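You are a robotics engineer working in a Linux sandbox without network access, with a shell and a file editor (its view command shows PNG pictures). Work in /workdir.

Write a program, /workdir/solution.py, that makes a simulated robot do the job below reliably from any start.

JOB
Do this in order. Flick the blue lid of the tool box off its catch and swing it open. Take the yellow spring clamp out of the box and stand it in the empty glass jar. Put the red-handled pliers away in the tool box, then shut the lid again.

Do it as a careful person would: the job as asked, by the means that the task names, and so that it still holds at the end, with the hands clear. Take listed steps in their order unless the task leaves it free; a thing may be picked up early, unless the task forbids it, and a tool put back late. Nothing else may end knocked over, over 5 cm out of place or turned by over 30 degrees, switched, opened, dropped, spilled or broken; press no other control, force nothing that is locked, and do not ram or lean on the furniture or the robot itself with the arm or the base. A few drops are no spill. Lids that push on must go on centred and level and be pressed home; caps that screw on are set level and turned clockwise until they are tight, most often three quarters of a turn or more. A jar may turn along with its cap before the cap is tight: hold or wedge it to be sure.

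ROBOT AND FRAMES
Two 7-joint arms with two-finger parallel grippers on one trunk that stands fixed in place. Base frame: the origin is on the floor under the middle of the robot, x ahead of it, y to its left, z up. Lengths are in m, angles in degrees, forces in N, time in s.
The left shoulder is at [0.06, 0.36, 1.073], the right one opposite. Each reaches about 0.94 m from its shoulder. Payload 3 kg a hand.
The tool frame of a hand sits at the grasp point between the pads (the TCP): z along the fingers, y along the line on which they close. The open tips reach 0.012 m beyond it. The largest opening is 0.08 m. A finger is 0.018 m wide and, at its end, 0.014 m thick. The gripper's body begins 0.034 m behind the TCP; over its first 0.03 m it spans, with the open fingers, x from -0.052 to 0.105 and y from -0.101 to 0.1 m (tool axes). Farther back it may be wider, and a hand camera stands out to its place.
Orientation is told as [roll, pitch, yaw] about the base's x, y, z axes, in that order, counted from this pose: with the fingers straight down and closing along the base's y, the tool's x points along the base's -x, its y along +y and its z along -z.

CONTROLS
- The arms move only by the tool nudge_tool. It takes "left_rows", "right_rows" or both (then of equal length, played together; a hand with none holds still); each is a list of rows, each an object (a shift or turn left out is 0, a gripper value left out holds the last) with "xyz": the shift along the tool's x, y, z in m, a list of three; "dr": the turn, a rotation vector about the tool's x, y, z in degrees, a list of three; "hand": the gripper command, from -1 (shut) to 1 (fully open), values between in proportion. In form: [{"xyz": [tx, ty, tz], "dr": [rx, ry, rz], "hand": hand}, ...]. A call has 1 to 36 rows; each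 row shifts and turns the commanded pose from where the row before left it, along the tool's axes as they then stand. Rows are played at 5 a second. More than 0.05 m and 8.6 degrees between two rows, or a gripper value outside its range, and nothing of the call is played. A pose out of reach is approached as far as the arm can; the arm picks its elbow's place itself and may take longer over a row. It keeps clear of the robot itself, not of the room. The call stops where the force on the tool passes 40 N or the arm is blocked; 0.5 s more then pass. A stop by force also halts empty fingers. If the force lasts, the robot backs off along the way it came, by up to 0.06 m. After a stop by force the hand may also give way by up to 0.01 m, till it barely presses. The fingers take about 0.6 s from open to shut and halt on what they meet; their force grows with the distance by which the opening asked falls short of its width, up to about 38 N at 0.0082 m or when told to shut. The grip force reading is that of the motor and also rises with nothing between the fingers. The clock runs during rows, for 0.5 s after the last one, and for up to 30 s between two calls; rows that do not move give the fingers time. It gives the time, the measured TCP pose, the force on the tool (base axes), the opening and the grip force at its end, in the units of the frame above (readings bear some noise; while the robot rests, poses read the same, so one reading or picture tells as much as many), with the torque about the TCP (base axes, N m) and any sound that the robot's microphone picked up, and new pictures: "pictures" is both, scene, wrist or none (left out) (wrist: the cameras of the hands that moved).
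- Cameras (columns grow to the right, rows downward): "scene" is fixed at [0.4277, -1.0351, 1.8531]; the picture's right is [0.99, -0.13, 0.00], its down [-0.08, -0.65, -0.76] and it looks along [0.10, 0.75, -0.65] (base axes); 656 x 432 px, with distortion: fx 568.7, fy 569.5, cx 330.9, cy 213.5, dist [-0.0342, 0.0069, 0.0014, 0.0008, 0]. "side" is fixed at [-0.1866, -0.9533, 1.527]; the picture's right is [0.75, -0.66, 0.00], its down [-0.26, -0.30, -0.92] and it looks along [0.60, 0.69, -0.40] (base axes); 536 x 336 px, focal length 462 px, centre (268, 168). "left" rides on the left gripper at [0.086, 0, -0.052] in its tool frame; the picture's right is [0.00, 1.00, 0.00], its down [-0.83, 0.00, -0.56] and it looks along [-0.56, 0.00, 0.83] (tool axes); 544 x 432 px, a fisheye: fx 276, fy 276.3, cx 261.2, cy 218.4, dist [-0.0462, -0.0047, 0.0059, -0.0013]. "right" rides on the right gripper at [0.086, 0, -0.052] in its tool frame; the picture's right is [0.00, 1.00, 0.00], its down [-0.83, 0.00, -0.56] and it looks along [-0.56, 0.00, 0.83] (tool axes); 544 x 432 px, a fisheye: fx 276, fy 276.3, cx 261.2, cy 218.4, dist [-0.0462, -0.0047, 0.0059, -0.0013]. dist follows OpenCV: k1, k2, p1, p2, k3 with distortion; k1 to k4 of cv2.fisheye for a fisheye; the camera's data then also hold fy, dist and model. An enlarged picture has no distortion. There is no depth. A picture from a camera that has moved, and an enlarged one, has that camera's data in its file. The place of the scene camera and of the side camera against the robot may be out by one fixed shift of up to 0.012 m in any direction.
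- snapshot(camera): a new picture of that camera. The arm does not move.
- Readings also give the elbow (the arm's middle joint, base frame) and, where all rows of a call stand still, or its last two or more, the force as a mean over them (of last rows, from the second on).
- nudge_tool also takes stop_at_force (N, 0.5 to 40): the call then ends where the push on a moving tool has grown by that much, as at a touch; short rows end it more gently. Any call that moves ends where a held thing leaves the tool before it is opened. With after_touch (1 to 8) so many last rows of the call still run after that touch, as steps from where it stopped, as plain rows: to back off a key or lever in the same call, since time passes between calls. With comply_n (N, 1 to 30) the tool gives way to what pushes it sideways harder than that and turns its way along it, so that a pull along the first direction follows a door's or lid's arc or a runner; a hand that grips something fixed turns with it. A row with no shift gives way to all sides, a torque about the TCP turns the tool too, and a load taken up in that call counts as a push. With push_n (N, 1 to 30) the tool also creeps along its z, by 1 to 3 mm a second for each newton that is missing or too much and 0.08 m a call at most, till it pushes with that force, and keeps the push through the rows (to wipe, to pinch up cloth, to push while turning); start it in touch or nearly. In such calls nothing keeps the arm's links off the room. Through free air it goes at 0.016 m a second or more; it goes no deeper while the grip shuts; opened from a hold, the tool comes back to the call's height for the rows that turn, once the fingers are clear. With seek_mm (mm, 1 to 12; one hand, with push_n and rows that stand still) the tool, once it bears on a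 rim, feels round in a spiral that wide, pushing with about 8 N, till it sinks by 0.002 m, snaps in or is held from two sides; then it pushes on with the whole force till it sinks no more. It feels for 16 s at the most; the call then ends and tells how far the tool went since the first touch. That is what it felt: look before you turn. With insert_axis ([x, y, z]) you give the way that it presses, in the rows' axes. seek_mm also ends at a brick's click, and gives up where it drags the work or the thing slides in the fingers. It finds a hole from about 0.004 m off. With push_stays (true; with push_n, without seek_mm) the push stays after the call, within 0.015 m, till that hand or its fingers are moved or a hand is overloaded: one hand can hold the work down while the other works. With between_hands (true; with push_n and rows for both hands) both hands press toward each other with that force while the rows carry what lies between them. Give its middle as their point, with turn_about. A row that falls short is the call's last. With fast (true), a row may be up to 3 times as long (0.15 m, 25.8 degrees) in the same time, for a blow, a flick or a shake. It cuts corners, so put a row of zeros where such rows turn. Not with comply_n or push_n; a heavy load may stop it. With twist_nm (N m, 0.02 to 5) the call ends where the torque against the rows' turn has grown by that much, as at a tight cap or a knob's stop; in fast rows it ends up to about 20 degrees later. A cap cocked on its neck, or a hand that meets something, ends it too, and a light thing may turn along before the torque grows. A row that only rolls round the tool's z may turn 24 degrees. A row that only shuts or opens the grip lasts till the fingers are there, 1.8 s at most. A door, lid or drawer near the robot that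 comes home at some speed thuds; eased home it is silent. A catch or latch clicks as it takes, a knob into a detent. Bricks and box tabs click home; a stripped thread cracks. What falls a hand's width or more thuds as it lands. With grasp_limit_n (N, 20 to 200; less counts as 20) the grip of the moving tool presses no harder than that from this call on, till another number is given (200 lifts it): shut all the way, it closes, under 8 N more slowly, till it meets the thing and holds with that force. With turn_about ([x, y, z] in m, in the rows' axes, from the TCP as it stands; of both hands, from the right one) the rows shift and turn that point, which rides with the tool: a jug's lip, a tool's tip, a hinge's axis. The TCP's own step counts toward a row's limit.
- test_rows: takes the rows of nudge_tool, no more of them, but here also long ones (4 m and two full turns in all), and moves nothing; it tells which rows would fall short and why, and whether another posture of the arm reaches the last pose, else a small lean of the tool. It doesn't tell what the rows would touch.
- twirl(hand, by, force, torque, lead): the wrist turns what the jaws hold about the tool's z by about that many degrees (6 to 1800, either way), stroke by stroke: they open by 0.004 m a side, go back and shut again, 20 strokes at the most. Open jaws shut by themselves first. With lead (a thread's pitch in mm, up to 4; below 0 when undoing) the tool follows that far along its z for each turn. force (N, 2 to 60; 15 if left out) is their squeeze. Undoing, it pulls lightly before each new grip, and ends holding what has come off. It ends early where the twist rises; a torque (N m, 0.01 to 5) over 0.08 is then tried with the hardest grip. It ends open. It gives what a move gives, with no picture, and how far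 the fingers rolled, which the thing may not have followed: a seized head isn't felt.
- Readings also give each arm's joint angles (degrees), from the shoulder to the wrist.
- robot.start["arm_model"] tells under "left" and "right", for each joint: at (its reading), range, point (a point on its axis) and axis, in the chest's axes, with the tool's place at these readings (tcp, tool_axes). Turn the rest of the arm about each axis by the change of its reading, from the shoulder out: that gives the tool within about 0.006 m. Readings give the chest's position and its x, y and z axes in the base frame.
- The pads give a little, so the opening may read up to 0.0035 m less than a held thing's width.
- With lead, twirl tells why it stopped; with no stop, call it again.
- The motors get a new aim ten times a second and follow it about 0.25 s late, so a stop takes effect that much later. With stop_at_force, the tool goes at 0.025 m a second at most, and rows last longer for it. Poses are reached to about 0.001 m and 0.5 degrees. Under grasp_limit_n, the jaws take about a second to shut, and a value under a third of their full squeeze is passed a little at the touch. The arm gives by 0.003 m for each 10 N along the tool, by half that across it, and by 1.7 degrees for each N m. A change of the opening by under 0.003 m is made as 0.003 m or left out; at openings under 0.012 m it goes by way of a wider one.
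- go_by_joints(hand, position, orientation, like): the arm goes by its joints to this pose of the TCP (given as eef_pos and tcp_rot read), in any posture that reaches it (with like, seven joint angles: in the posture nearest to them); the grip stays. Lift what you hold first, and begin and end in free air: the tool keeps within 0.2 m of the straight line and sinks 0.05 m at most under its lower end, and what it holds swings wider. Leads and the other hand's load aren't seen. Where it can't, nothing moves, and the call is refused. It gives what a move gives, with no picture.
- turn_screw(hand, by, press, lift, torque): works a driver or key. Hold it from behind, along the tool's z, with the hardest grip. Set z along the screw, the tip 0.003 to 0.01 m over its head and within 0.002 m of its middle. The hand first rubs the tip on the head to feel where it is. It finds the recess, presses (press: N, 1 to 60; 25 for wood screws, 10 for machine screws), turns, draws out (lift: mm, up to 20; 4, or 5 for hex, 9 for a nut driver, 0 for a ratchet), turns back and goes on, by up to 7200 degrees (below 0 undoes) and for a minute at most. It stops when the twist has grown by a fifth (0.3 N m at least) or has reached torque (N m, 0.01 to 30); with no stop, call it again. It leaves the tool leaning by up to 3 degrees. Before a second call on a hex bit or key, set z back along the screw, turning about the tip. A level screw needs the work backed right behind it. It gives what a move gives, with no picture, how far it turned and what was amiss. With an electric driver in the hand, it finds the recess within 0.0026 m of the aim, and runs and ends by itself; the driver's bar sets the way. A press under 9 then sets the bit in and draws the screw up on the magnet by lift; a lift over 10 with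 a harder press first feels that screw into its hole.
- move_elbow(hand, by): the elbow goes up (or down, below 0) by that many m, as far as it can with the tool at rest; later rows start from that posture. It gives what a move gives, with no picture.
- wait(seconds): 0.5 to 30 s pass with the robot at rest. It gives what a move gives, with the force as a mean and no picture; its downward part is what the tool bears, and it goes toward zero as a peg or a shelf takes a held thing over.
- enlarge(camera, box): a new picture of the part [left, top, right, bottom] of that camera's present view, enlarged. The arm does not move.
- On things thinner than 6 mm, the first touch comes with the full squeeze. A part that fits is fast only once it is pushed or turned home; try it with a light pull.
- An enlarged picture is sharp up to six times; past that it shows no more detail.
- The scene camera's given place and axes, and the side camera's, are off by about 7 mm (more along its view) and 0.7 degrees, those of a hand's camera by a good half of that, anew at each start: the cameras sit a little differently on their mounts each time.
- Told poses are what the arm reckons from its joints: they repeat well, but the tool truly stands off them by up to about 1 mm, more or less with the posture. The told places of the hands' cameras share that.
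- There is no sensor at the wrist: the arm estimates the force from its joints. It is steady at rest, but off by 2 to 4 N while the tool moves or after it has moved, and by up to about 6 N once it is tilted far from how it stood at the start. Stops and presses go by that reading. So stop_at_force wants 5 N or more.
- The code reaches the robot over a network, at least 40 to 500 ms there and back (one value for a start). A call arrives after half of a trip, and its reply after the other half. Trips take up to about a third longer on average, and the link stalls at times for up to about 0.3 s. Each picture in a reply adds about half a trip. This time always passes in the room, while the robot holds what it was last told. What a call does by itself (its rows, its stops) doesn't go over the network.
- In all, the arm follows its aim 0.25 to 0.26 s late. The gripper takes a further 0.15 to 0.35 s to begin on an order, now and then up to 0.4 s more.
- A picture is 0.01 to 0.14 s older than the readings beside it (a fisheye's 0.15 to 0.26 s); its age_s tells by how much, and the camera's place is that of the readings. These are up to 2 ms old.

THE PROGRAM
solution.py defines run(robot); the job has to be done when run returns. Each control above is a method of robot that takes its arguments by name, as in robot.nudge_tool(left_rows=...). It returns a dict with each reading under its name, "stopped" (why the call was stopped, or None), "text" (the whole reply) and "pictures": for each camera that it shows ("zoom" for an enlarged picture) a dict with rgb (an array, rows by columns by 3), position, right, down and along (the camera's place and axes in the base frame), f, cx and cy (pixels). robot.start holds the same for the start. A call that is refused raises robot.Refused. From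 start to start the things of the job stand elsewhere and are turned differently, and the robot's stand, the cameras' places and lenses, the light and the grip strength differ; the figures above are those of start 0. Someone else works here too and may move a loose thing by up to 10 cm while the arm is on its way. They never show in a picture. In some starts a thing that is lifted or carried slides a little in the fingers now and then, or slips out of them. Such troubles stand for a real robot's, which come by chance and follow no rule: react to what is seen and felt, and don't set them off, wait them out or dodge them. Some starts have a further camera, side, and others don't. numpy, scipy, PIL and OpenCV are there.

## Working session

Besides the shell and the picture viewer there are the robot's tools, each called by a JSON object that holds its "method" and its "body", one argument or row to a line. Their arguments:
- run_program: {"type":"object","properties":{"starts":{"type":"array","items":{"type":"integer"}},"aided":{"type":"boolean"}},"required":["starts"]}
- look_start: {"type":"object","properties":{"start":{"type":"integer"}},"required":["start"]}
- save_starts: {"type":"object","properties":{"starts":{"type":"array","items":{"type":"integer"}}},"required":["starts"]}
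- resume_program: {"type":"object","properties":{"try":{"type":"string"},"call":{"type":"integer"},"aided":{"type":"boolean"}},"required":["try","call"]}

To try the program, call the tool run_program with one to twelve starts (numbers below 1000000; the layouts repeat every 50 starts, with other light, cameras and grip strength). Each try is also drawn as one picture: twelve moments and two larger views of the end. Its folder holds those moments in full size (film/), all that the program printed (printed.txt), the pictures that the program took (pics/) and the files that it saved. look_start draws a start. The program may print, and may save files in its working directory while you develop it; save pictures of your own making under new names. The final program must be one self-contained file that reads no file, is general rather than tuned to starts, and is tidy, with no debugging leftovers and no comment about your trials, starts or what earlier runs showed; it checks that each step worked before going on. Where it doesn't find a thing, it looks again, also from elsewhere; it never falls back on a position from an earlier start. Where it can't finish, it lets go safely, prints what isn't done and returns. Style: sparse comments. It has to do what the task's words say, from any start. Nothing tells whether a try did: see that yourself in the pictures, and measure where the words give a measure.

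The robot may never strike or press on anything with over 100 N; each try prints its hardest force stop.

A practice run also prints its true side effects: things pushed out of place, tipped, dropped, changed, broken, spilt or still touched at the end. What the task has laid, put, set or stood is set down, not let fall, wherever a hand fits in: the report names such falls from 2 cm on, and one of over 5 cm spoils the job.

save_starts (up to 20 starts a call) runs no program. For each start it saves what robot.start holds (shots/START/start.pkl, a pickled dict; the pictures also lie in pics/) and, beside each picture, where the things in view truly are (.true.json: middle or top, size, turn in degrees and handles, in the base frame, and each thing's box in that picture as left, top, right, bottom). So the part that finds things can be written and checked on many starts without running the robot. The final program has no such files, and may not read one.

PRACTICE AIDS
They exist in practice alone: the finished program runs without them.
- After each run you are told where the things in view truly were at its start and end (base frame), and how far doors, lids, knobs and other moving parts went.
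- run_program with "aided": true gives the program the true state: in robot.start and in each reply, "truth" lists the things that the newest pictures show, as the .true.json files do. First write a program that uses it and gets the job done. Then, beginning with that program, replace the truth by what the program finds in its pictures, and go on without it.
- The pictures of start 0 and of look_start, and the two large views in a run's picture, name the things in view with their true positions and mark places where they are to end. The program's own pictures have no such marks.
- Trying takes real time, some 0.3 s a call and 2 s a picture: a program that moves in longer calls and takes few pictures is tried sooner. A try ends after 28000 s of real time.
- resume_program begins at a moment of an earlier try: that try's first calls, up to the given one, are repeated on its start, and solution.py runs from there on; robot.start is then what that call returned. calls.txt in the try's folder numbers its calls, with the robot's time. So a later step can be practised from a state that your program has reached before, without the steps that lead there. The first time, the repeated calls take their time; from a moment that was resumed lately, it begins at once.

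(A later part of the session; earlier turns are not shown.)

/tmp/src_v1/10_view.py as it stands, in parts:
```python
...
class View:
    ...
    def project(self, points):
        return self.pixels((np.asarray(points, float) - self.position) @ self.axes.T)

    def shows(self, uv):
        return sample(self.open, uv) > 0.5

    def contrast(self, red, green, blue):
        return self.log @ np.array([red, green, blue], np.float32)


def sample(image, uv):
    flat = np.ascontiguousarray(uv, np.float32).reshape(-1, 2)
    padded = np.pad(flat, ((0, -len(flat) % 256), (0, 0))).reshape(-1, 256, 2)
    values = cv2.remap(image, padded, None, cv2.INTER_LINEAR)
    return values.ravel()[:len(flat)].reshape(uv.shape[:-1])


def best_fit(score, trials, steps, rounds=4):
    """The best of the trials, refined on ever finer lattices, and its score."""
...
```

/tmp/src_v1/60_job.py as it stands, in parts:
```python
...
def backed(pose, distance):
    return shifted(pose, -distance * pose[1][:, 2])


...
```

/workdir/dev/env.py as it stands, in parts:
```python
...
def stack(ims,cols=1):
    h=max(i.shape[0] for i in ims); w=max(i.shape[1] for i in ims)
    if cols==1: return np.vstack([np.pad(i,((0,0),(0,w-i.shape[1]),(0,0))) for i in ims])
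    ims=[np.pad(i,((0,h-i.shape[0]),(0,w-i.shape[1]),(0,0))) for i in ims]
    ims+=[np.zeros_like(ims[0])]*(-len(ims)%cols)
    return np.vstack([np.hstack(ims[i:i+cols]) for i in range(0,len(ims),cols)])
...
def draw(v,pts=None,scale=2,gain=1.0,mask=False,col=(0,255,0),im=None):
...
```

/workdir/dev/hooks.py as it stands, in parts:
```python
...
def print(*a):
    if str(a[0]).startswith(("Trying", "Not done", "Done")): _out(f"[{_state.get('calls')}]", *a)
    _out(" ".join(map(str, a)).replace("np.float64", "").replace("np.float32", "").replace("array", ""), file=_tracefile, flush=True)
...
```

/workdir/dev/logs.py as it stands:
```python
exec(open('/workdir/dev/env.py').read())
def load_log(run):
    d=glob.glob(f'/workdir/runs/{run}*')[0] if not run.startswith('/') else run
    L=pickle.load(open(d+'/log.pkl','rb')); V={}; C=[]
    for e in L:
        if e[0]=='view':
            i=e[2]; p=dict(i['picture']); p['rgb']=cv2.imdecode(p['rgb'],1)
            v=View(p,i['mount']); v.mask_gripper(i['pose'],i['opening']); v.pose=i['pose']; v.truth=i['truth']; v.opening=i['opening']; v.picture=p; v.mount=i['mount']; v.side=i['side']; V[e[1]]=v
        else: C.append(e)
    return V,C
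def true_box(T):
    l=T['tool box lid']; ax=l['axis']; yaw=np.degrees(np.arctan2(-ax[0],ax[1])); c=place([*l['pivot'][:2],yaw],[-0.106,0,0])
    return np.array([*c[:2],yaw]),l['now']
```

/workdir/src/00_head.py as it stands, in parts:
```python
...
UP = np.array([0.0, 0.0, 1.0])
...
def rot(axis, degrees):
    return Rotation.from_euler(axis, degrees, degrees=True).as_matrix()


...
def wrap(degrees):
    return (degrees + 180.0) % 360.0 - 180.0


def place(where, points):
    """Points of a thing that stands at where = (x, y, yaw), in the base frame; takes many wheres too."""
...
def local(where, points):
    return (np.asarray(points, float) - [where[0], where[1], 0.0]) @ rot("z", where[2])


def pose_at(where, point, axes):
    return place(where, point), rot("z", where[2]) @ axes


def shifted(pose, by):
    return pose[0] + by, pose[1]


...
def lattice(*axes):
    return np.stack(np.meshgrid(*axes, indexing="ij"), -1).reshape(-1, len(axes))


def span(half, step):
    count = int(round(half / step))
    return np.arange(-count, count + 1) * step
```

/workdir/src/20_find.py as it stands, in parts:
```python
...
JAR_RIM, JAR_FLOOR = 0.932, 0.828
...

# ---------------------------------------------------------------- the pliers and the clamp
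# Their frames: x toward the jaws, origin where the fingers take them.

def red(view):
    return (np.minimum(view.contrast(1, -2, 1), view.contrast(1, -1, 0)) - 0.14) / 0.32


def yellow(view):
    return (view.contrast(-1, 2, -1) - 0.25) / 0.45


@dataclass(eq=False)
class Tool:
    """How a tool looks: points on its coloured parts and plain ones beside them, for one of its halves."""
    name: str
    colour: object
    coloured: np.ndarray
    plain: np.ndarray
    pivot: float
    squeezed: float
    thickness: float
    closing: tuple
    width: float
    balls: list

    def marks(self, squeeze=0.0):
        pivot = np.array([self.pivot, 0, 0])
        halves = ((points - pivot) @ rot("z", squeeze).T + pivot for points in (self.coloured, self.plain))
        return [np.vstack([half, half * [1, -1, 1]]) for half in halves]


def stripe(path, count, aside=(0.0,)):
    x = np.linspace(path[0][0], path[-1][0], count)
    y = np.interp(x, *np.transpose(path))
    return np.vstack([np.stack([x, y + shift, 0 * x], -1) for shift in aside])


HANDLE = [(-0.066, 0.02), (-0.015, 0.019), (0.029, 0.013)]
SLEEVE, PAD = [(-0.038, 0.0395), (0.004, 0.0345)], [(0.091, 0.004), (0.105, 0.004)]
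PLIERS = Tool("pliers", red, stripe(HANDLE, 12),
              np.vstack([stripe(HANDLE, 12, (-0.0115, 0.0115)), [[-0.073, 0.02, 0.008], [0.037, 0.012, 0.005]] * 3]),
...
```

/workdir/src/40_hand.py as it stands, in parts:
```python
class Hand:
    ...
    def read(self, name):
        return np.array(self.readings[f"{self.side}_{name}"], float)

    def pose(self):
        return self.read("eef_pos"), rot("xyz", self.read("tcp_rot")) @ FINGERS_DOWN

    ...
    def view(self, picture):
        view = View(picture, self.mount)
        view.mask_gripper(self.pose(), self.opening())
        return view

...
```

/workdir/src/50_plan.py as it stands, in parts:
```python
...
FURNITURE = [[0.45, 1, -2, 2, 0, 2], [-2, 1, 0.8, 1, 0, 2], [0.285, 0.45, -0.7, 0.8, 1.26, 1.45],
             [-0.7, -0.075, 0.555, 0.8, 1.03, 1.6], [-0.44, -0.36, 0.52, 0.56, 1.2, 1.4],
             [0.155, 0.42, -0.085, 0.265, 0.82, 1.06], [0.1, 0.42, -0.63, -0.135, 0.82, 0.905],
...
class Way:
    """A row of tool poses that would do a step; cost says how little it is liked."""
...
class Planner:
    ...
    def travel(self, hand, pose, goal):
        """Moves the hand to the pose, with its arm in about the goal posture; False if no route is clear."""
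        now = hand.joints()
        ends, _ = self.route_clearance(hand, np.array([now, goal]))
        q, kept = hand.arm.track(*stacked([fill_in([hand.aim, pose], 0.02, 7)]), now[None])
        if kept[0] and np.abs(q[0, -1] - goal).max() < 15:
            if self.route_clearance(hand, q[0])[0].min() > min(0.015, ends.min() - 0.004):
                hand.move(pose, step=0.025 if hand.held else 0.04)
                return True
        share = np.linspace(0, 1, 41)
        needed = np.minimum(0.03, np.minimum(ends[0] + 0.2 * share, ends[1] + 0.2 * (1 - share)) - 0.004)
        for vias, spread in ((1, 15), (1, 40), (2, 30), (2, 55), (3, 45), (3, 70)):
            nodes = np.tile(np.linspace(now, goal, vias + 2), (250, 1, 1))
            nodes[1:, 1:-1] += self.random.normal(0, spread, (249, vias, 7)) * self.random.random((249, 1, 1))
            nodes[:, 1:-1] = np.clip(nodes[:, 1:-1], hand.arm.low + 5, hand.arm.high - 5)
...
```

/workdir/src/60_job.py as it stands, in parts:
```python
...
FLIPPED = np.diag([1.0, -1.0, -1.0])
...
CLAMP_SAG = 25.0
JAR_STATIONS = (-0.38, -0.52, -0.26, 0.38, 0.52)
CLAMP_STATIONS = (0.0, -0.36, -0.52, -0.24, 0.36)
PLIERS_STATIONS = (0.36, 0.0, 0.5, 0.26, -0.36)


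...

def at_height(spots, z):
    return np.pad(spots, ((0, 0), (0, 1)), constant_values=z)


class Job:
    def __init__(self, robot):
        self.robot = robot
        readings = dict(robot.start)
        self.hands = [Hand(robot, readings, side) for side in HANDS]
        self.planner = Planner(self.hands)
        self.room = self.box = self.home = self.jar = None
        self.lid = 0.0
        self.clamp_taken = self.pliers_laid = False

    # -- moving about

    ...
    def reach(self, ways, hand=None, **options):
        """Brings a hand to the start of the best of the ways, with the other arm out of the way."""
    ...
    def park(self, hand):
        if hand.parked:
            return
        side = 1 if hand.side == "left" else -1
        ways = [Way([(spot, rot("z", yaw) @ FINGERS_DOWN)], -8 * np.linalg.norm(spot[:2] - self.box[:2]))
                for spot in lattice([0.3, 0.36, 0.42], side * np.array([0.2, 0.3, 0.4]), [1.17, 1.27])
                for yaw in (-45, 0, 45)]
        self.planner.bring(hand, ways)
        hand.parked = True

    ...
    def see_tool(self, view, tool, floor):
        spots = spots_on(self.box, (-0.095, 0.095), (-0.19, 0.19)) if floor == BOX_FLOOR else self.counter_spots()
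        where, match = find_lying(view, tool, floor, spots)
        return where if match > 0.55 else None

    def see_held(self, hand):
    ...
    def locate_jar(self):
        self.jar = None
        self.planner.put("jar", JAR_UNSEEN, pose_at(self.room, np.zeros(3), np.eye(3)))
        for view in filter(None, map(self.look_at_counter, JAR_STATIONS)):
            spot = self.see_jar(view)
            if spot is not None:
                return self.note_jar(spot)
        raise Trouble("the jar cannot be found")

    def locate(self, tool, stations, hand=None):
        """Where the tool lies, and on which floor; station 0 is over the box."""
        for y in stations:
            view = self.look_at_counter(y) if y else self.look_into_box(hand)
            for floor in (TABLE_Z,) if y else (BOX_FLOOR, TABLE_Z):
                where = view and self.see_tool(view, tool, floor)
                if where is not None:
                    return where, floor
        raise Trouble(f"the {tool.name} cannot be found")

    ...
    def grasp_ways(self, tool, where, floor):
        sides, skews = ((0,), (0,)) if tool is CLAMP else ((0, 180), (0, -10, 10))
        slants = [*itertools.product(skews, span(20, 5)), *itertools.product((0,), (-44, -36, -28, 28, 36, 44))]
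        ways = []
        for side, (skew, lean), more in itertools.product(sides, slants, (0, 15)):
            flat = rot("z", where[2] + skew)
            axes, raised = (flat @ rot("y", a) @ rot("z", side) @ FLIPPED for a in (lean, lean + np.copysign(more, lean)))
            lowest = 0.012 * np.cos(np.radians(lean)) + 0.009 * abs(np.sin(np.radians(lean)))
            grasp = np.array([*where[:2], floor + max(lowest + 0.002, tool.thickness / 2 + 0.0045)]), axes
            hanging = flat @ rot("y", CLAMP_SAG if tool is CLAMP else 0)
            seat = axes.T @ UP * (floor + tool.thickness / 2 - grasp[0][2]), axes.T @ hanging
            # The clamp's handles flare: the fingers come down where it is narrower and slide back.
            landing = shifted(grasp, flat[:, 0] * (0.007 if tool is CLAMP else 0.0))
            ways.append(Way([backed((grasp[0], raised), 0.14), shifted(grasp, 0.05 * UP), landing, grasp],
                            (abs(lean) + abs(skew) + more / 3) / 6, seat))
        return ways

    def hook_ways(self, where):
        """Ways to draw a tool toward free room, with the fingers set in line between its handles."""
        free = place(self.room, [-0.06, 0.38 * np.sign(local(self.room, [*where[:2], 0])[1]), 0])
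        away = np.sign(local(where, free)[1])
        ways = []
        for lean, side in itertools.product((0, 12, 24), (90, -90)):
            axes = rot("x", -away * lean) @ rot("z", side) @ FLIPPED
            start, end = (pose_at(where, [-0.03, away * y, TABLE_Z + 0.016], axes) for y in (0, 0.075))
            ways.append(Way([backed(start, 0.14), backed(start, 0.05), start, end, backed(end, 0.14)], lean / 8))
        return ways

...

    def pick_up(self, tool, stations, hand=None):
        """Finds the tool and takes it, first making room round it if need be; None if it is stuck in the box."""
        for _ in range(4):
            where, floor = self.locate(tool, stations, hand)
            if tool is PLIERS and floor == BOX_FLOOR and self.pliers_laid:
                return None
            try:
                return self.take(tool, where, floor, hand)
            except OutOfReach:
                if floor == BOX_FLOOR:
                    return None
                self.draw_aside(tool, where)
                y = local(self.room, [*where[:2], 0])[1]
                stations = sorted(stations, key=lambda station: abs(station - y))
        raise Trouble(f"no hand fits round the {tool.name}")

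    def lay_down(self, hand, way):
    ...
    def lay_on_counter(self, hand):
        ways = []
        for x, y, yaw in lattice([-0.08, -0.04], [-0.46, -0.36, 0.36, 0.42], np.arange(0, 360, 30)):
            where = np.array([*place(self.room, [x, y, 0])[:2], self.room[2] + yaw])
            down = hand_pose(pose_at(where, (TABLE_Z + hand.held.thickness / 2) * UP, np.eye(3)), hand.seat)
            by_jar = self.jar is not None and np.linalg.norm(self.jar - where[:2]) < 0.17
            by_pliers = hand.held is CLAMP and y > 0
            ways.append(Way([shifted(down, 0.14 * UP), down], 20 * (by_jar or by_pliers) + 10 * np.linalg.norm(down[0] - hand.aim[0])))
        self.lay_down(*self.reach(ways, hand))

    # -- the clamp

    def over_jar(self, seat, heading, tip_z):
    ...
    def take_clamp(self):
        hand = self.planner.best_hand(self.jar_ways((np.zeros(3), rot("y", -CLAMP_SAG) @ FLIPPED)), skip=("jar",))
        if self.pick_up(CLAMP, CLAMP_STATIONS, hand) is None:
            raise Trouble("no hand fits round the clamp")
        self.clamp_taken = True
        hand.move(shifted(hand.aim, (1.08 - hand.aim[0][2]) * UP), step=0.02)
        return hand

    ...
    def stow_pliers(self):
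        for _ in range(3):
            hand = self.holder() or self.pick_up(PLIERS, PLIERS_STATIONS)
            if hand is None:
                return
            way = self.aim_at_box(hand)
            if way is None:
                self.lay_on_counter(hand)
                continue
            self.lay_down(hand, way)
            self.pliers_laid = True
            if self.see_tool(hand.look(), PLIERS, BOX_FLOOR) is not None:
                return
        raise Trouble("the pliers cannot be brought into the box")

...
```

View /tmp/a.png

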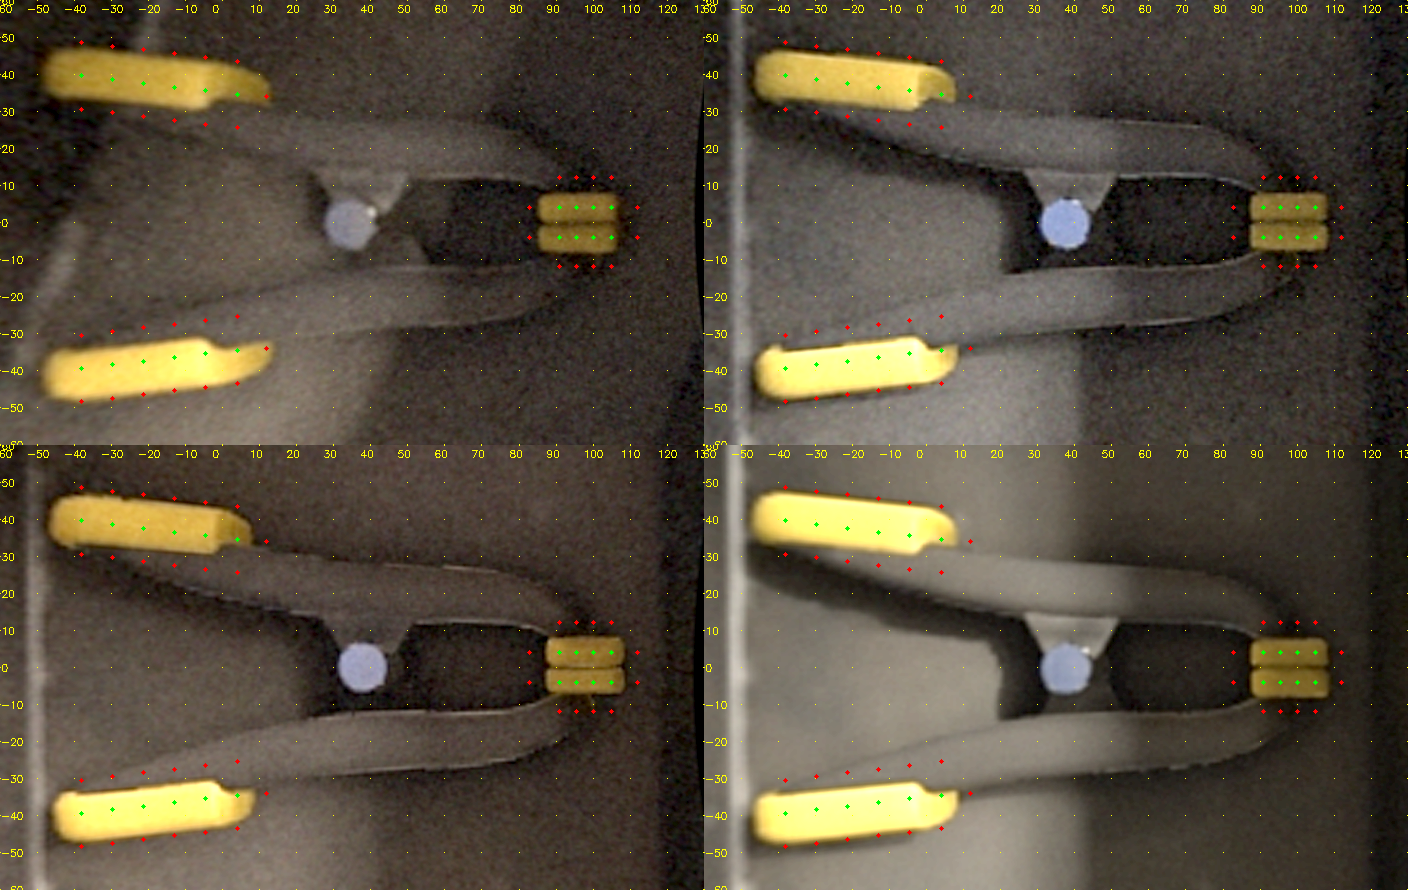

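```bash
cd /workdir && cp -r src /tmp/src_v2 && python - <<'E'
import re
p='src/20_find.py'; s=open(p).read()
a=s.index("# ---------------------------------------------------------------- the pliers and the clamp")
s=s[:a]+'''# ---------------------------------------------------------------- the pliers and the clamp
# Their frames: x toward the jaws, origin where the fingers take them.

def red(view):
    return (np.minimum(view.contrast(1, -2, 1), view.contrast(1, -1, 0)) - 0.14) / 0.18


def yellow(view):
    return (view.contrast(-1, 2, -1) - 0.25) / 0.3


@dataclass(eq=False)
class Tool:
    """How a tool looks (points on its coloured parts and plain ones beside them, for one half) and is held."""
    name: str
    colour: object
    coloured: np.ndarray
    plain: np.ndarray
    pivot: float
    splays: tuple
    squeezed: float
    thickness: float
    closing: tuple
    width: float
    balls: list

    def marks(self, splay=0.0):
        """The coloured and the plain points of both halves, with each handle swung out by that angle."""
        pivot = np.array([self.pivot, 0, 0])
        halves = ((points - pivot) @ rot("z", splay) + pivot for points in (self.coloured, self.plain))
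        return [np.vstack([half, half * [1, -1, 1]]) for half in halves]


def stripe(path, count, aside=(0.0,)):
    x = np.linspace(path[0][0], path[-1][0], count)
    y = np.interp(x, *np.transpose(path))
    return np.vstack([np.stack([x, y + shift, 0 * x], -1) for shift in aside])


HANDLE = [(-0.086, 0.02), (-0.035, 0.019), (0.009, 0.013)]
SLEEVE, PAD = [(-0.04, 0.04), (0.002, 0.035)], [(0.091, 0.004), (0.105, 0.004)]
PLIERS = Tool("pliers", red, stripe(HANDLE, 12),
              np.vstack([stripe(HANDLE, 12, (-0.0115, 0.0115)), [[-0.093, 0.02, 0.008], [0.017, 0.012, 0.005]] * 3]),
              pivot=0.043, splays=(0, 3, 6, 9, 12, 15, 18), squeezed=0.6, thickness=0.016, closing=(0.0,), width=0.046,
              balls=[[0.076, 0, 0, 0.008], [0.04, 0, 0, 0.012], [-0.084, 0.02, 0, 0.008], [-0.084, -0.02, 0, 0.008]])
CLAMP = Tool("clamp", yellow, np.vstack([stripe(SLEEVE, 6), stripe(PAD, 4)]),
             np.vstack([stripe(SLEEVE, 6, (-0.0105, 0.0105)), stripe(PAD, 4, (0.008,)),
                        [[0.112, 0.004, 0], [0.083, 0.004, 0], [0.015, 0.034, 0], [-0.052, 0.041, 0]] * 2]),
             pivot=0.042, splays=(0,), squeezed=4.3, thickness=0.023, closing=(0.076, 0.0725, 0.069), width=0.068,
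             balls=[[0.098, 0, 0, 0.012], [0.07, 0.016, 0, 0.012], [0.07, -0.016, 0, 0.012]])
CLAMP_TIP = np.array([0.108, 0.0, 0.0])
STANDING = np.array([[0.0, 0.0, -1.0], [0.0, -1.0, 0.0], [-1.0, 0.0, 0.0]])


def colour_mask(view, colour, distance):
    """Where the picture has that colour; what it cannot show counts as a little of it."""
    blur = max(0.0012 * view.focal[0] / distance, 0.6)
    return cv2.GaussianBlur(np.clip(colour(view), 0, 1), (0, 0), blur)


def mark_score(view, mask, coloured, plain):
    """How well the points match the mask, with the worse half of the tool counting more."""
    on, off = (sample(mask, view.project(points)).reshape(len(points), 2, -1).mean(-1) for points in (coloured, plain))
    return ((on - off).mean(1) + (on - off).min(1)) / 2


def find_lying(view, tool, floor, spots):
    """Where the tool lies flat on this floor over one of the spots, and how well it matches."""
    z = floor + 0.6 * tool.thickness
    mask = colour_mask(view, tool.colour, view.position[2] - z)
    uv = view.project(at_height(spots, z))
    hits = spots[(sample(mask, uv) > 0.4) & view.shows(uv)]
    hits = at_height(hits[::len(hits) // 200 + 1], 0.0)
    yaws = np.arange(0, 360, 8.0)
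    found = None, 0.0
    for splay in tool.splays if len(hits) else ():
        coloured, plain = (points + z * UP for points in tool.marks(splay))
        offsets = place(np.outer(yaws, UP), coloured[1:len(coloured) // 2:4])
        offsets[..., 2] = -yaws[:, None]
        fit = best_fit(lambda trials: mark_score(view, mask, place(trials, coloured), place(trials, plain)),
                       (hits[:, None, None] - offsets).reshape(-1, 3), [0.006, 0.006, 6])
        found = max(found, fit, key=lambda option: option[1])
        if found[1] > 0.85:
            break
    return found


def find_held(view, tool, pose, guess):
    """How the tool sits in the hand (its origin and axes in the tool frame), and how well it matches."""
    mask = colour_mask(view, tool.colour, 0.11)
    coloured, plain = tool.marks(-tool.squeezed)

    def seats(trials):
        axes = guess[1] @ Rotation.from_euler("YZ", trials[:, :2], degrees=True).as_matrix()
        return guess[0] + trials[:, 2:3] * axes[..., 0] + trials[:, 3:] * axes[..., 2], axes

    def score(trials):
        origin, axes = seats(trials)
        origin, axes = pose[0] + origin @ pose[1].T, np.swapaxes(pose[1] @ axes, 1, 2)
        match = mark_score(view, mask, origin[:, None] + coloured @ axes, origin[:, None] + plain @ axes)
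        return match - 0.01 * ((trials / [12, 20, 0.008, 0.003]) ** 2).sum(1)

    best, match = best_fit(score, lattice(span(100, 4), span(9, 3), span(0.028, 0.004), span(0.004, 0.004)),
                           [4, 3, 0.004, 0.004])
    return tuple(part[0] for part in seats(best[None])), match


def standing_match(view, jar):
    """How well the picture shows the clamp standing jaws down in the jar."""
    mask = colour_mask(view, yellow, np.linalg.norm([*jar, JAR_RIM] - view.position))
    coloured, plain = ((points - CLAMP_TIP) @ STANDING.T for points in CLAMP.marks(-2.0))

    def score(trials):
        turn = np.swapaxes(Rotation.from_euler("ZY", trials[:, :2], degrees=True).as_matrix(), 1, 2)
        neck = np.array([*jar, JAR_RIM])
        drop = np.outer(trials[:, 2] - JAR_RIM, UP)[:, None]
        return mark_score(view, mask, neck + (coloured + drop) @ turn, neck + (plain + drop) @ turn)

    return best_fit(score, lattice(span(90, 10), span(16, 4), 0.84 + span(0.016, 0.004)), [10, 4, 0.004], 2)[1]


'''
s=s.replace('''    """Where the picture has that colour; what it cannot show counts as a little of it."""\n''','')
open(p,'w').write(s)
p='src/60_job.py'; s=open(p).read()
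t='''def at_height(spots, z):
    return np.pad(spots, ((0, 0), (0, 1)), constant_values=z)


'''
s=s.replace(t,''); open(p,'w').write(s)
p='src/00_head.py'; s=open(p).read()
s=s.replace("def span(half",t+"def span(half"); open(p,'w').write(s)
E
cat > dev/refind.py <<'E'
exec(open('/workdir/dev/logs.py').read())
# re-run the finders on logged views and compare with the truth
def true_tool(T,name):
    t=T.get({'clamp':'spring clamp','pliers':'pliers'}[name])
    if not t or t['tilt']>8 or t['centre'][2]>0.85: return None
    return np.array([*t['handles'][0][:2],t['yaw']])
only=sys.argv[1].split(',')
for run in sys.argv[2:]:
    V,C=load_log(run)
    for e in C:
        if e[0] not in only: continue
        v=V[e[1]]; a=[{'clamp':CLAMP,'pliers':PLIERS}.get(x,x) if isinstance(x,str) else x for x in e[2]]
        t=time.time(); out=globals()[e[0]](v,*a); t=time.time()-t
        if e[0]=='find_lying':
            tr=true_tool(v.truth,a[0].name)
            d=None if tr is None or out[0] is None else (local(tr,[*out[0][:2],0])[:2]*1000).round(1).tolist()+[round(wrap(out[0][2]-tr[2]),1)]
            print(run,e[1],a[0].name,a[1],'h %.2f'%v.pose[0][2],'old %.2f new %.2f'%(e[3][1],out[1]),d,'%.1fs'%t)
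        elif e[0]=='find_held':
            ang=lambda s: Rotation.from_matrix(s[1]@FLIPPED).as_euler('YZX',degrees=True).round(1)
            print(run,e[1],a[0].name,'old %.2f new %.2f'%(e[3][1],out[1]),e[3][0][0],ang(e[3][0]),out[0][0],ang(out[0]),'guess',ang(a[2]),'%.1fs'%t)
        else: print(run,e[1],e[3],out)
E
python dev/refind.py find_lying,find_held,standing_match 028_start3 028_start43 028_start45 2>&1 | head -90; python dev/refind.py find_lying 028_start22 | head -4
```

```text
028_start3 7 clamp 0.824 h 1.06 old 0.67 new 0.88 [5.1, 0.0, np.float64(0.2)] 0.1s
028_start3 8 clamp 0.824 h 0.98 old 0.69 new 0.90 [6.5, 0.1, np.float64(0.1)] 0.1s
028_start3 9 clamp 0.824 h 0.89 old 0.71 new 0.89 [6.9, 0.0, np.float64(0.2)] 0.1s
028_start3 10 clamp old 0.58 new 0.77 [0.0027 0.     0.0021] [-23.5   1.7   0. ] [-0.    -0.     0.001] [-20.2   1.5   0. ] guess [-25.   0.   0.] 0.1s
028_start3 11 clamp old 0.64 new 0.88 [-0.0012 -0.0001 -0.001 ] [-21.2   1.1  -0.1] [-0.0013 -0.     -0.0001] [-20.2   1.1  -0.1] guess [-23.5   1.7   0. ] 0.1s
028_start3 12 clamp old 0.56 new 0.76 [0.001  0.     0.0008] [-23.8   1.5  -0. ] [0.0003 0.     0.0018] [-22.7   1.3  -0. ] guess [-21.2   1.1  -0.1] 0.1s
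028_start3 13 clamp old 0.57 new 0.76 [0.0013 0.     0.0007] [-24.3   1.5  -0. ] [0.0013 0.     0.0015] [-23.8   1.3  -0. ] guess [-23.8   1.5  -0. ] 0.1s
028_start3 14 0.48575103 0.5976951
028_start3 15 pliers 0.82 h 1.12 old 0.97 new 0.96 [46.2, -0.0, np.float64(0.0)] 0.1s
028_start3 16 pliers 0.82 h 0.97 old 0.96 new 0.96 [45.9, 1.2, np.float64(0.0)] 0.1s
028_start3 17 pliers 0.82 h 0.89 old 0.91 new 0.92 [44.8, 1.6, np.float64(0.0)] 0.1s
028_start3 18 pliers old 0.68 new 0.55 [0.0177 0.0004 0.0017] [38.2  1.3  0. ] [ 0.0268  0.0007 -0.0002] [16.   1.5  0. ] guess [15.  0.  0.] 0.1s
028_start43 8 clamp 0.824 h 1.06 old 0.75 new 0.93 [4.6, -0.1, np.float64(0.2)] 0.1s
028_start43 9 clamp 0.824 h 0.98 old 0.79 new 0.95 [4.9, -0.4, np.float64(-0.1)] 0.1s
028_start43 10 clamp 0.824 h 0.89 old 0.81 new 0.90 [6.0, -0.4, np.float64(0.6)] 0.1s
028_start43 11 clamp old 0.70 new 0.86 [ 0.0012  0.     -0.0009] [-15.5  -0.2   0. ] [0.0028 0.     0.0015] [-17.8   0.8  -0. ] guess [-25.   0.   0.] 0.1s
028_start43 12 clamp old 0.70 new 0.90 [ 0.0002 -0.     -0.0017] [-16.    0.4  -0. ] [ 0.0012  0.     -0.0006] [-15.7   0.2  -0. ] guess [-15.5  -0.2   0. ] 0.1s
028_start43 13 clamp old 0.63 new 0.80 [0.0034 0.0001 0.0011] [-20.    0.9   0. ] [-0.0006 -0.     -0.0009] [-15.5   0.6  -0. ] guess [-16.    0.4  -0. ] 0.1s
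028_start43 14 clamp old 0.65 new 0.84 [0.004  0.0001 0.001 ] [-20.3   0.9   0. ] [ 0.0001  0.     -0.0009] [-15.5   0.6  -0. ] guess [-20.    0.9   0. ] 0.1s
028_start43 15 0.53259057 0.66837955
028_start43 16 pliers 0.82 h 1.12 old 0.93 new 0.93 [50.5, -0.4, np.float64(0.8)] 0.1s
028_start43 17 pliers 0.82 h 1.12 old 0.93 new 0.93 [50.5, -0.8, np.float64(0.4)] 0.1s
028_start43 18 pliers 0.82 h 0.95 old 0.99 new 0.99 [45.2, -1.6, np.float64(0.4)] 0.1s
028_start43 19 pliers 0.82 h 0.89 old 0.99 new 0.99 [44.8, -1.2, np.float64(1.1)] 0.1s
028_start43 20 pliers old 0.97 new 0.91 [-0.0055  0.      0.0059] [ 144.8    0.4 -180. ] [-0.019   0.0002 -0.006 ] [ 140.5    0.6 -180. ] guess [ 144.    0. -180.] 0.1s
028_start43 22 pliers 0.82 h 1.12 old 0.00 new 0.00 None 0.0s
028_start43 23 pliers 0.824 h 1.06 old 0.00 new 0.00 None 0.0s
028_start43 23 pliers 0.82 h 1.06 old 0.58 new 0.51 [43.5, -4.2, np.float64(-7.5)] 0.5s
028_start43 24 pliers 0.82 h 0.97 old 0.96 new 0.97 [44.1, 0.1, np.float64(0.5)] 0.1s
028_start43 25 pliers 0.82 h 0.88 old 0.88 new 0.88 [67.9, 33.8, np.float64(0.0)] 0.1s
028_start43 26 pliers 0.82 h 1.12 old 0.00 new 0.00 None 0.0s
028_start43 27 pliers 0.824 h 1.06 old 0.00 new 0.00 None 0.0s
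028_start43 27 pliers 0.82 h 1.06 old 0.30 new 0.27 [110.9, 661.5, np.float64(119.0)] 0.5s
028_start43 28 pliers 0.82 h 1.12 old 0.09 new 0.12 [166.8, -181.8, np.float64(-52.5)] 0.1s
028_start43 29 pliers 0.82 h 1.12 old 0.42 new 0.40 [144.8, 779.9, np.float64(-114.6)] 0.2s
028_start43 30 pliers 0.82 h 1.12 old 0.49 new 0.95 [46.8, 9.9, np.float64(-12.5)] 0.4s
028_start43 31 pliers 0.82 h 1.12 old 0.00 new 0.00 None 0.0s
028_start43 32 pliers 0.824 h 1.06 old 0.00 new 0.00 None 0.0s
028_start43 32 pliers 0.82 h 1.06 old 0.28 new 0.27 [110.1, 663.3, np.float64(122.8)] 0.5s
028_start43 33 pliers 0.82 h 1.12 old 0.15 new 0.13 [163.7, -183.6, np.float64(-53.2)] 0.1s
028_start43 34 pliers 0.82 h 1.12 old 0.42 new 0.40 [145.5, 781.9, np.float64(-114.2)] 0.2s
028_start43 35 pliers 0.82 h 1.12 old 0.49 new 0.94 [46.4, 8.7, np.float64(-12.5)] 0.4s
028_start43 36 pliers 0.82 h 1.12 old 0.00 new 0.00 None 0.0s
028_start43 37 pliers 0.824 h 1.06 old 0.00 new 0.00 None 0.0s
028_start43 37 pliers 0.82 h 1.06 old 0.27 new 0.26 [110.8, 662.0, np.float64(122.4)] 0.6s
028_start43 38 pliers 0.82 h 1.12 old 0.10 new 0.12 [165.0, -200.6, np.float64(-47.1)] 0.1s
028_start43 39 pliers 0.82 h 1.12 old 0.42 new 0.40 [146.1, 783.7, np.float64(-113.9)] 0.2s
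028_start43 40 pliers 0.82 h 1.12 old 0.49 new 0.93 [46.7, 8.0, np.float64(-12.5)] 0.4s
028_start43 41 pliers 0.82 h 1.12 old 0.00 new 0.00 None 0.0s
028_start43 42 pliers 0.824 h 1.06 old 0.00 new 0.00 None 0.0s
028_start43 42 pliers 0.82 h 1.06 old 0.29 new 0.27 [109.8, 664.0, np.float64(122.4)] 0.6s
028_start43 43 pliers 0.82 h 1.12 old 0.09 new 0.11 [153.2, -182.3, np.float64(-43.4)] 0.1s
028_start43 44 pliers 0.82 h 1.12 old 0.42 new 0.40 [143.5, 782.2, np.float64(-114.5)] 0.1s
028_start43 45 pliers 0.82 h 1.12 old 0.49 new 0.95 [46.6, 10.0, np.float64(-12.5)] 0.4s
028_start45 7 clamp 0.824 h 1.06 old 0.67 new 0.89 [3.9, 2.7, np.float64(-0.1)] 0.1s
028_start45 8 clamp 0.824 h 0.98 old 0.76 new 0.95 [3.9, 2.7, np.float64(-0.1)] 0.1s
028_start45 9 clamp 0.824 h 0.89 old 0.73 new 0.91 [5.3, 2.4, np.float64(-0.1)] 0.1s
028_start45 10 clamp old 0.64 new 0.83 [0.0017 0.     0.0026] [-29.2   0.4  -0. ] [0.0016 0.     0.0042] [-28.8   0.8   0. ] guess [-25.   0.   0.] 0.1s
028_start45 11 clamp old 0.63 new 0.83 [ 0.0011 -0.      0.002 ] [-31.    0.6   0. ] [0.0014 0.     0.0036] [-30.5   0.7   0. ] guess [-29.2   0.4  -0. ] 0.1s
028_start45 12 clamp old 0.53 new 0.72 [ 0.0006 -0.      0.0019] [-30.3   0.7   0. ] [0.0007 0.     0.0032] [-30.    0.9   0. ] guess [-31.    0.6   0. ] 0.1s
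028_start45 13 clamp old 0.54 new 0.73 [ 0.0003 -0.      0.0029] [-30.    0.6   0. ] [0.0003 0.     0.004 ] [-29.2   0.9  -0. ] guess [-30.3   0.7   0. ] 0.1s
028_start45 14 0.49323204 0.64340425
028_start45 15 pliers 0.82 h 1.12 old 0.91 new 0.87 [44.6, -2.0, np.float64(0.0)] 0.1s
028_start45 16 pliers 0.82 h 0.97 old 0.86 new 0.80 [44.2, -2.3, np.float64(0.8)] 0.6s
028_start45 17 pliers 0.82 h 0.89 old 0.64 new 0.55 [45.8, 0.6, np.float64(6.0)] 0.7s
028_start45 18 pliers 0.82 h 1.12 old 0.48 new 0.94 [48.0, 8.5, np.float64(-13.4)] 0.3s
028_start45 19 pliers 0.82 h 1.12 old 0.48 new 0.94 [47.2, 7.6, np.float64(-13.0)] 0.4s
028_start45 20 pliers 0.824 h 1.06 old 0.00 new 0.00 None 0.0s
028_start45 20 pliers 0.82 h 1.06 old 0.35 new 0.25 [199.9, 12.4, np.float64(-76.6)] 0.5s
028_start45 21 pliers 0.82 h 1.12 old 0.00 new 0.00 None 0.0s
028_start45 22 pliers 0.82 h 1.12 old 0.46 new 0.94 [47.4, 7.5, np.float64(-13.4)] 0.4s
028_start45 23 pliers 0.824 h 1.06 old 0.00 new 0.00 None 0.0s
028_start45 23 pliers 0.82 h 1.06 old 0.32 new 0.24 [199.8, 7.6, np.float64(-67.0)] 0.7s
028_start45 24 pliers 0.82 h 1.12 old 0.00 new 0.00 None 0.0s
028_start45 25 pliers 0.82 h 1.12 old 0.48 new 0.95 [47.3, 8.8, np.float64(-13.4)] 0.4s
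028_start45 26 pliers 0.82 h 1.12 old 0.46 new 0.94 [48.0, 7.7, np.float64(-13.0)] 0.4s
028_start45 27 pliers 0.824 h 1.06 old 0.00 new 0.00 None 0.0s
028_start45 27 pliers 0.82 h 1.06 old 0.33 new 0.25 [203.0, 6.4, np.float64(-72.8)] 0.7s
028_start45 28 pliers 0.82 h 1.12 old 0.00 new 0.00 None 0.0s
028_start45 29 pliers 0.82 h 1.12 old 0.49 new 0.95 [46.9, 8.4, np.float64(-13.0)] 0.4s
028_start45 30 pliers 0.82 h 1.12 old 0.48 new 0.94 [47.2, 7.6, np.float64(-13.4)] 0.4s
028_start45 31 pliers 0.824 h 1.06 old 0.00 new 0.00 None 0.0s
028_start45 31 pliers 0.82 h 1.06 old 0.33 new 0.25 [203.0, 7.0, np.float64(-72.9)] 0.6s
028_start45 32 pliers 0.82 h 1.12 old 0.00 new 0.00 None 0.0s
028_start45 33 pliers 0.82 h 1.12 old 0.48 new 0.95 [47.1, 8.5, np.float64(-13.4)] 0.4s
028_start22 7 clamp 0.824 h 1.06 old 0.57 new 0.77 [2.6, 1.6, np.float64(0.8)] 0.1s
028_start22 8 clamp 0.824 h 0.98 old 0.66 new 0.89 [3.8, 0.7, np.float64(-0.8)] 0.1s
028_start22 9 clamp 0.824 h 0.89 old 0.49 new 0.65 [2.1, 0.3, np.float64(0.0)] 0.1s
028_start22 10 clamp 0.824 h 1.06 old 0.59 new 0.82 [3.7, 0.9, np.float64(1.1)] 0.1s
```

```bash
cd /workdir && python - <<'E'
exec(open('dev/logs.py').read())
V,C=load_log('028_start45')
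ims=[]
for t in (16,17):
    v=V[t]; w=np.array([0.6303+0.02*np.cos(np.radians(189)),0.2503+0.02*np.sin(np.radians(189)),189])
    col,pl=PLIERS.marks()
    ims.append(draw(v,place(w,col+0.8296*UP),scale=1))
    m=np.clip(red(v),0,1); im=cv2.cvtColor((m*255).astype(np.uint8),cv2.COLOR_GRAY2BGR)
    im=draw(v,place(w,col+0.8296*UP),scale=1,im=im); im=draw(v,place(w,pl+0.8296*UP),scale=1,im=im,col=(0,0,255)); ims.append(im)
cv2.imwrite('/tmp/a.png',stack(ims,2))
E
```

```text
(no output)
```

View /tmp/a.png

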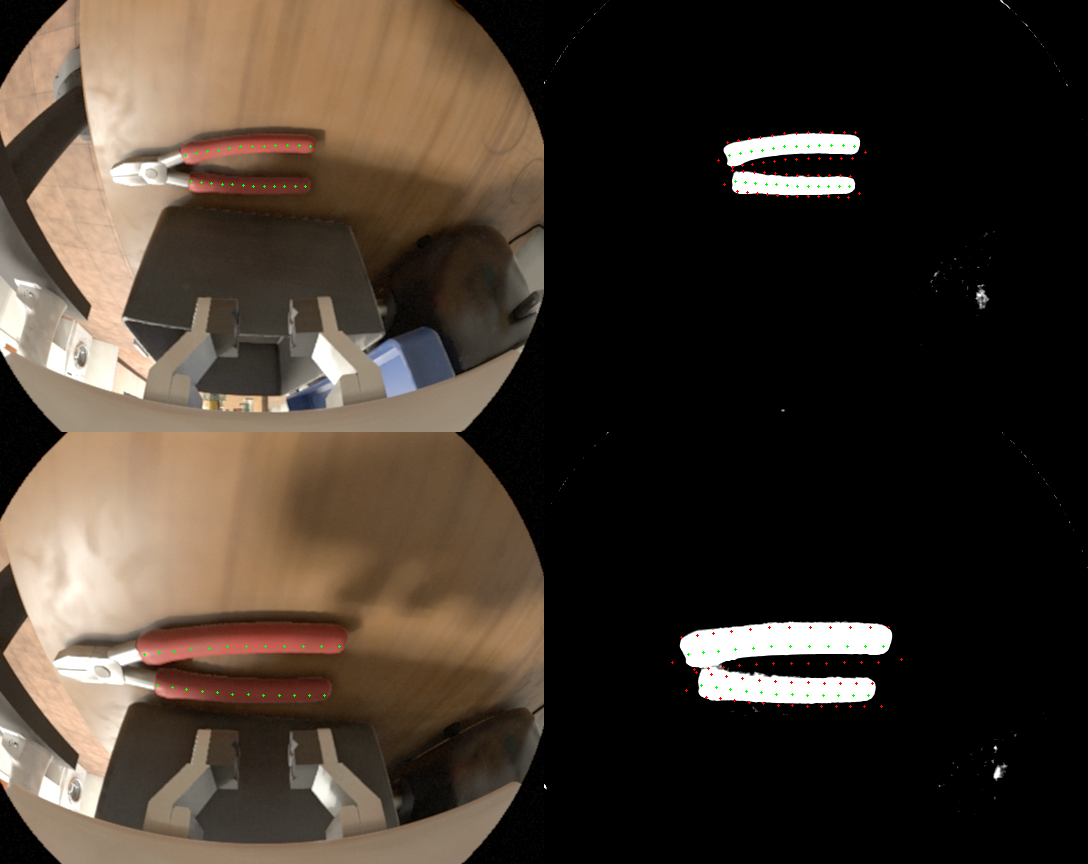

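```bash
cd /workdir && python - <<'E'
def sub(p,*pairs):
    s=open(p).read()
    for a,b in pairs:
        assert s.count(a)==1,(a,s.count(a))
        s=s.replace(a,b)
    open(p,'w').write(s)
open('dev/sub.py','w').write('''def sub(p,*pairs):
    s=open(p).read()
    for a,b in pairs:
        assert s.count(a)==1,(a,s.count(a))
        s=s.replace(a,b)
    open(p,'w').write(s)
''')
sub('src/50_plan.py',
("             [-0.7, -0.075, 0.555, 0.8, 1.03, 1.6],","             [-2, -0.69, 0.5, 0.8, 0, 2], [-0.7, -0.075, 0.555, 0.8, 1.03, 1.6],"),
("> min(0.015, ends.min() - 0.004)","> min(0.02, ends.min() - 0.004)"))
sub('src/60_job.py',
("""JAR_STATIONS = (-0.38, -0.52, -0.26, 0.38, 0.52)
CLAMP_STATIONS = (0.0, -0.36, -0.52, -0.24, 0.36)
PLIERS_STATIONS = (0.36, 0.0, 0.5, 0.26, -0.36)
""","""# Places along the counter to look down from; 0 is over the box.
STATIONS = (-0.38, -0.52, -0.26, 0.0, 0.38, 0.26, 0.5)
"""),
("        self.clamp_taken = self.pliers_laid = False\n","        self.clamp_taken = self.pliers_laid = False\n        self.look_first = {CLAMP: 0.0, PLIERS: 0.38}\n"),
("lattice([0.3, 0.36, 0.42], side * np.array([0.2, 0.3, 0.4]), [1.17, 1.27])","lattice([0.34, 0.42, 0.5], side * np.array([0.2, 0.3, 0.4]), [1.2, 1.33])"),
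("""        return where if match > 0.55 else None
""","""        if match < 0.5:
            return None
        self.look_first[tool] = local(self.room, [*where[:2], 0])[1]
        return where
"""),
("map(self.look_at_counter, JAR_STATIONS)","map(self.look_at_counter, filter(None, STATIONS))"),
('''    def locate(self, tool, stations, hand=None):
        """Where the tool lies, and on which floor; station 0 is over the box."""
        for y in stations:
''','''    def locate(self, tool, hand=None):
        """Where the tool lies, and on which floor."""
        first = self.look_first[tool] if abs(self.look_first[tool]) > 0.2 else 0.0
        for y in sorted(STATIONS, key=lambda station: abs(station - first)):
'''),
("(abs(lean) + abs(skew) + more / 3) / 6, seat))","(abs(lean) + abs(skew) + more / 3) / 6 + (side != sides[-1]), seat))"),
("for y in (0, 0.075))","for y in (0, 0.09))"),
("[backed(start, 0.14), backed(start, 0.05), start, end, backed(end, 0.14)]","[backed(start, 0.16), backed(start, 0.11), start, end, backed(end, 0.14)]"),
("pose_at(where, [-0.03, away * y,","pose_at(where, [-0.045, away * y,"),
("def pick_up(self, tool, stations, hand=None):","def pick_up(self, tool, hand=None):"),
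("self.locate(tool, stations, hand)","self.locate(tool, hand)"),
("""                y = local(self.room, [*where[:2], 0])[1]
                stations = sorted(stations, key=lambda station: abs(station - y))
""",""),
("self.pick_up(CLAMP, CLAMP_STATIONS, hand)","self.pick_up(CLAMP, hand)"),
("self.pick_up(PLIERS, PLIERS_STATIONS)","self.pick_up(PLIERS)"),
("""            by_pliers = hand.held is CLAMP and y > 0
            ways.append(Way([shifted(down, 0.14 * UP), down], 20 * (by_jar or by_pliers) + 10 * np.linalg.norm(down[0] - hand.aim[0])))
        self.lay_down(*self.reach(ways, hand))
""","""            by_pliers = hand.held is CLAMP and y > 0
            ways.append(Way([shifted(down, 0.14 * UP), down], 20 * (by_jar or by_pliers) + 4 * (y < 0), y))
        way = self.reach(ways, hand)[1]
        self.look_first[hand.held] = way.note
        self.lay_down(hand, way)
"""),
)
E
cat dev/fake.py dev/fakeall.sh
```

```text
exec(open('/workdir/dev/env.py').read())
import traceback
def truth(s):
    d={}
    for f in glob.glob(f'/workdir/shots/{s}/pics/*.true.json'):
        for t in json.load(open(f))['things']: d[t['name']]=t
    return d
class Fake:
    class Refused(Exception): pass
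    def __init__(s,n,verbose):
        s.start=start(n); T=truth(n); s.v=verbose
        s.arm={h:Arm(s.start,h) for h in HANDS}; s.q={h:np.array(s.start[h+'_joint angles']) for h in HANDS}
        s.aim={h:(np.array(s.start[h+'_eef_pos']),rot('xyz',s.start[h+'_tcp_rot'])@FINGERS_DOWN) for h in HANDS}
        s.op={h:0.08 for h in HANDS}; s.calls=0; s.jcalls=0; s.rows=0
        ax=T['tool box lid']['axis']; yaw=np.degrees(np.arctan2(-ax[0],ax[1])); c=place([*T['tool box lid']['pivot'][:2],yaw],[-0.106,0,0])
        s.box=np.array([*c[:2],yaw]); s.lid=0; s.jar=np.array(T['preserving jar']['centre'][:2])
        p=T['pliers']; s.pl=np.array([*place([*p['centre'][:2],p['yaw']],[-0.016,0.007,0])[:2],p['yaw']]); s.step=''; s.trace=[]
    def reply(s):
        r={'stopped':None,'text':'','pictures':s.start['pictures']}
        for h in HANDS:
            p,R,_=s.arm[h].forward(s.q[h]); r[h+'_eef_pos']=p[0]; r[h+'_tcp_rot']=Rotation.from_matrix(R[0]@FINGERS_DOWN).as_euler('xyz',degrees=True)
            r[h+'_joint angles']=s.q[h]; r[h+'_opening']=s.op[h]; r[h+'_ft_force']=[0,0,0]; r[h+'_finger_force']=38
        return r
    def snapshot(s,camera): return s.reply()
    def nudge_tool(s,**k):
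        h='left' if 'left_rows' in k else 'right'; s.calls+=1
        assert 1<=len(k[h+'_rows'])<=36
        for row in k[h+'_rows']:
            p,R=s.aim[h]; d=np.array(row.get('xyz',[0,0,0.])); w=np.array(row.get('dr',[0,0,0.])); s.rows+=1
            m=3 if k.get('fast') else 1
            assert np.linalg.norm(d)<=0.05*m and np.linalg.norm(w)<=8.6*m
            s.aim[h]=(p+R@d,R@rotvec(w))
            q,ok=s.arm[h].solve(*s.aim[h],s.q[h],10); s.q[h]=q[0]; s.trace.append((h,q[0]))
            if not ok[0]: print('   SHORT',s.step,h,s.aim[h][0],q[0].round())
            if 'hand' in row:
                s.op[h]=(row['hand']+1)*0.04
                if s.op[h]<0.01:
                    l=local(s.box,s.aim[h][0])
                    if abs(l[1])<0.01 and (l[0]>-0.125) and l[2]>0.94: s.op[h]=0.07
                    elif l[2]<0.85: s.op[h]=0.0525
                    elif l[2]<1.0 and np.linalg.norm(s.aim[h][0][:2]-s.jar)<0.02: s.op[h]=0.054
        if k.get('fast'): s.lid=2.4
        return s.reply()
    def go_by_joints(s,hand,position,orientation,like):
        s.calls+=1; s.jcalls+=1
        s.aim[hand]=(np.array(position),rot('xyz',orientation)@FINGERS_DOWN)
        q,ok=s.arm[hand].solve(*s.aim[hand],np.array(like),20); assert ok[0]; s.q[hand]=q[0]; s.trace.append((hand,q[0]))
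        return s.reply()
R=None
find_mount=lambda p,o:(np.zeros(6),1)
find_shut_box=lambda v:(R.box+[0.005,0.005,1],1)
def fit_box(view,where,angle,edges,reach):
    if edges is OVER_OPEN_LID or edges is FROM_ABOVE: return where,105,1
    return R.box,(0 if R.step=='shut_lid' else R.lid),1
find_jar=lambda v,t,s:(R.jar,1)
def find_lying(view,tool,floor,spots):
    if tool is CLAMP: return np.array([*place(R.box,[0.016,0,0])[:2],R.box[2]+180]),1
    return R.pl,1
find_held=lambda view,tool,pose,guess:(guess,1)
_aside=Job.draw_aside
def aside(self,tool,where):
    _aside(self,tool,where); away=np.sign(local(where,place(self.room,[-0.06,0.38,0]))[1])
    R.pl=np.array([*place(where,[0,away*0.07,0])[:2],where[2]]); R.notes.append('HOOK')
Job.draw_aside=aside
_lay=Job.lay_down
def lay(self,hand,way):
    seat=hand.seat; _lay(self,hand,way); p,A=way.poses[1]; x=(A@seat[1])[:,0]
    if np.abs(local(self.box,p)[1])>0.2:
        R.pl=np.array([*(p+A@seat[0])[:2],np.degrees(np.arctan2(x[1],x[0]))]); R.notes.append('STAGE')
Job.lay_down=lay
standing_match=lambda v,j:1
_hover=Job.hover
def hover(self,tool,*a):
    h,w=_hover(self,tool,*a); R.notes.append(f'({tool.name[0]} lean {np.degrees(np.arccos(min(1,-w.poses[2][1][2,2]))):.0f} cost {w.cost:.1f})'); return h,w
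Job.hover=hover
_pt=Job.pinching_tab
def pt(self,hand,angle,pitches):
    R.notes.append(str(pitches).replace(' ','')); return _pt(self,hand,angle,pitches)
Job.pinching_tab=pt
_ch=Planner.rank
def ch(self,ways,hands,*a,**k):
    try: out=_ch(self,ways,hands,*a,**k)
    except OutOfReach:
        if R.v: print('  plan',R.step,len(ways),[h.side for h in hands],None)
        raise
    o=out[0]
    if R.v: print('  plan',R.step,len(ways),[h.side for h in hands],(o[1].side,o[2].round(),o[0].note if not isinstance(o[0].note,tuple) else '',o[0].poses[-1][0]))
    if len(hands)==2: R.notes.append(o[1].side[0])
    return out
Planner.rank=ch
_tr=Planner.travel
def tr(self,*a):
    ok=_tr(self,*a)
    if not ok: R.notes.append('NOROUTE')
    return ok
Planner.travel=tr
def go(n,verbose=False):
    global R
    R=Fake(n,verbose); R.notes=[]; t=time.time()
    try:
        job=Job(R)
        for name in ('survey','open_lid','move_clamp','stow_pliers','shut_lid'):
            R.step=name; j=R.jcalls; getattr(job,name)(); R.notes.append(f'{name[:5]}:{R.jcalls-j}')
        for h in job.hands: job.park(h)
        res='ok'
    except Trouble as e:
        res=f'FAIL {R.step} {e}'
        if verbose: traceback.print_exc()
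    print(n,res,'calls',R.calls,'rows',R.rows,' '.join(R.notes),round(time.time()-t),'s',flush=True)
if __name__=='__main__':
    a=[int(x) for x in sys.argv[1:] if x!='v']
    for n in a: go(n,'v' in sys.argv)
export OMP_NUM_THREADS=1 OPENBLAS_NUM_THREADS=1; cd /workdir
python dev/fake.py $(seq 1 2 49) > /tmp/a.txt 2>&1 &  python dev/fake.py $(seq 0 2 49) > /tmp/b.txt 2>&1; wait; cat /tmp/a.txt /tmp/b.txt | cut -c1-220
```

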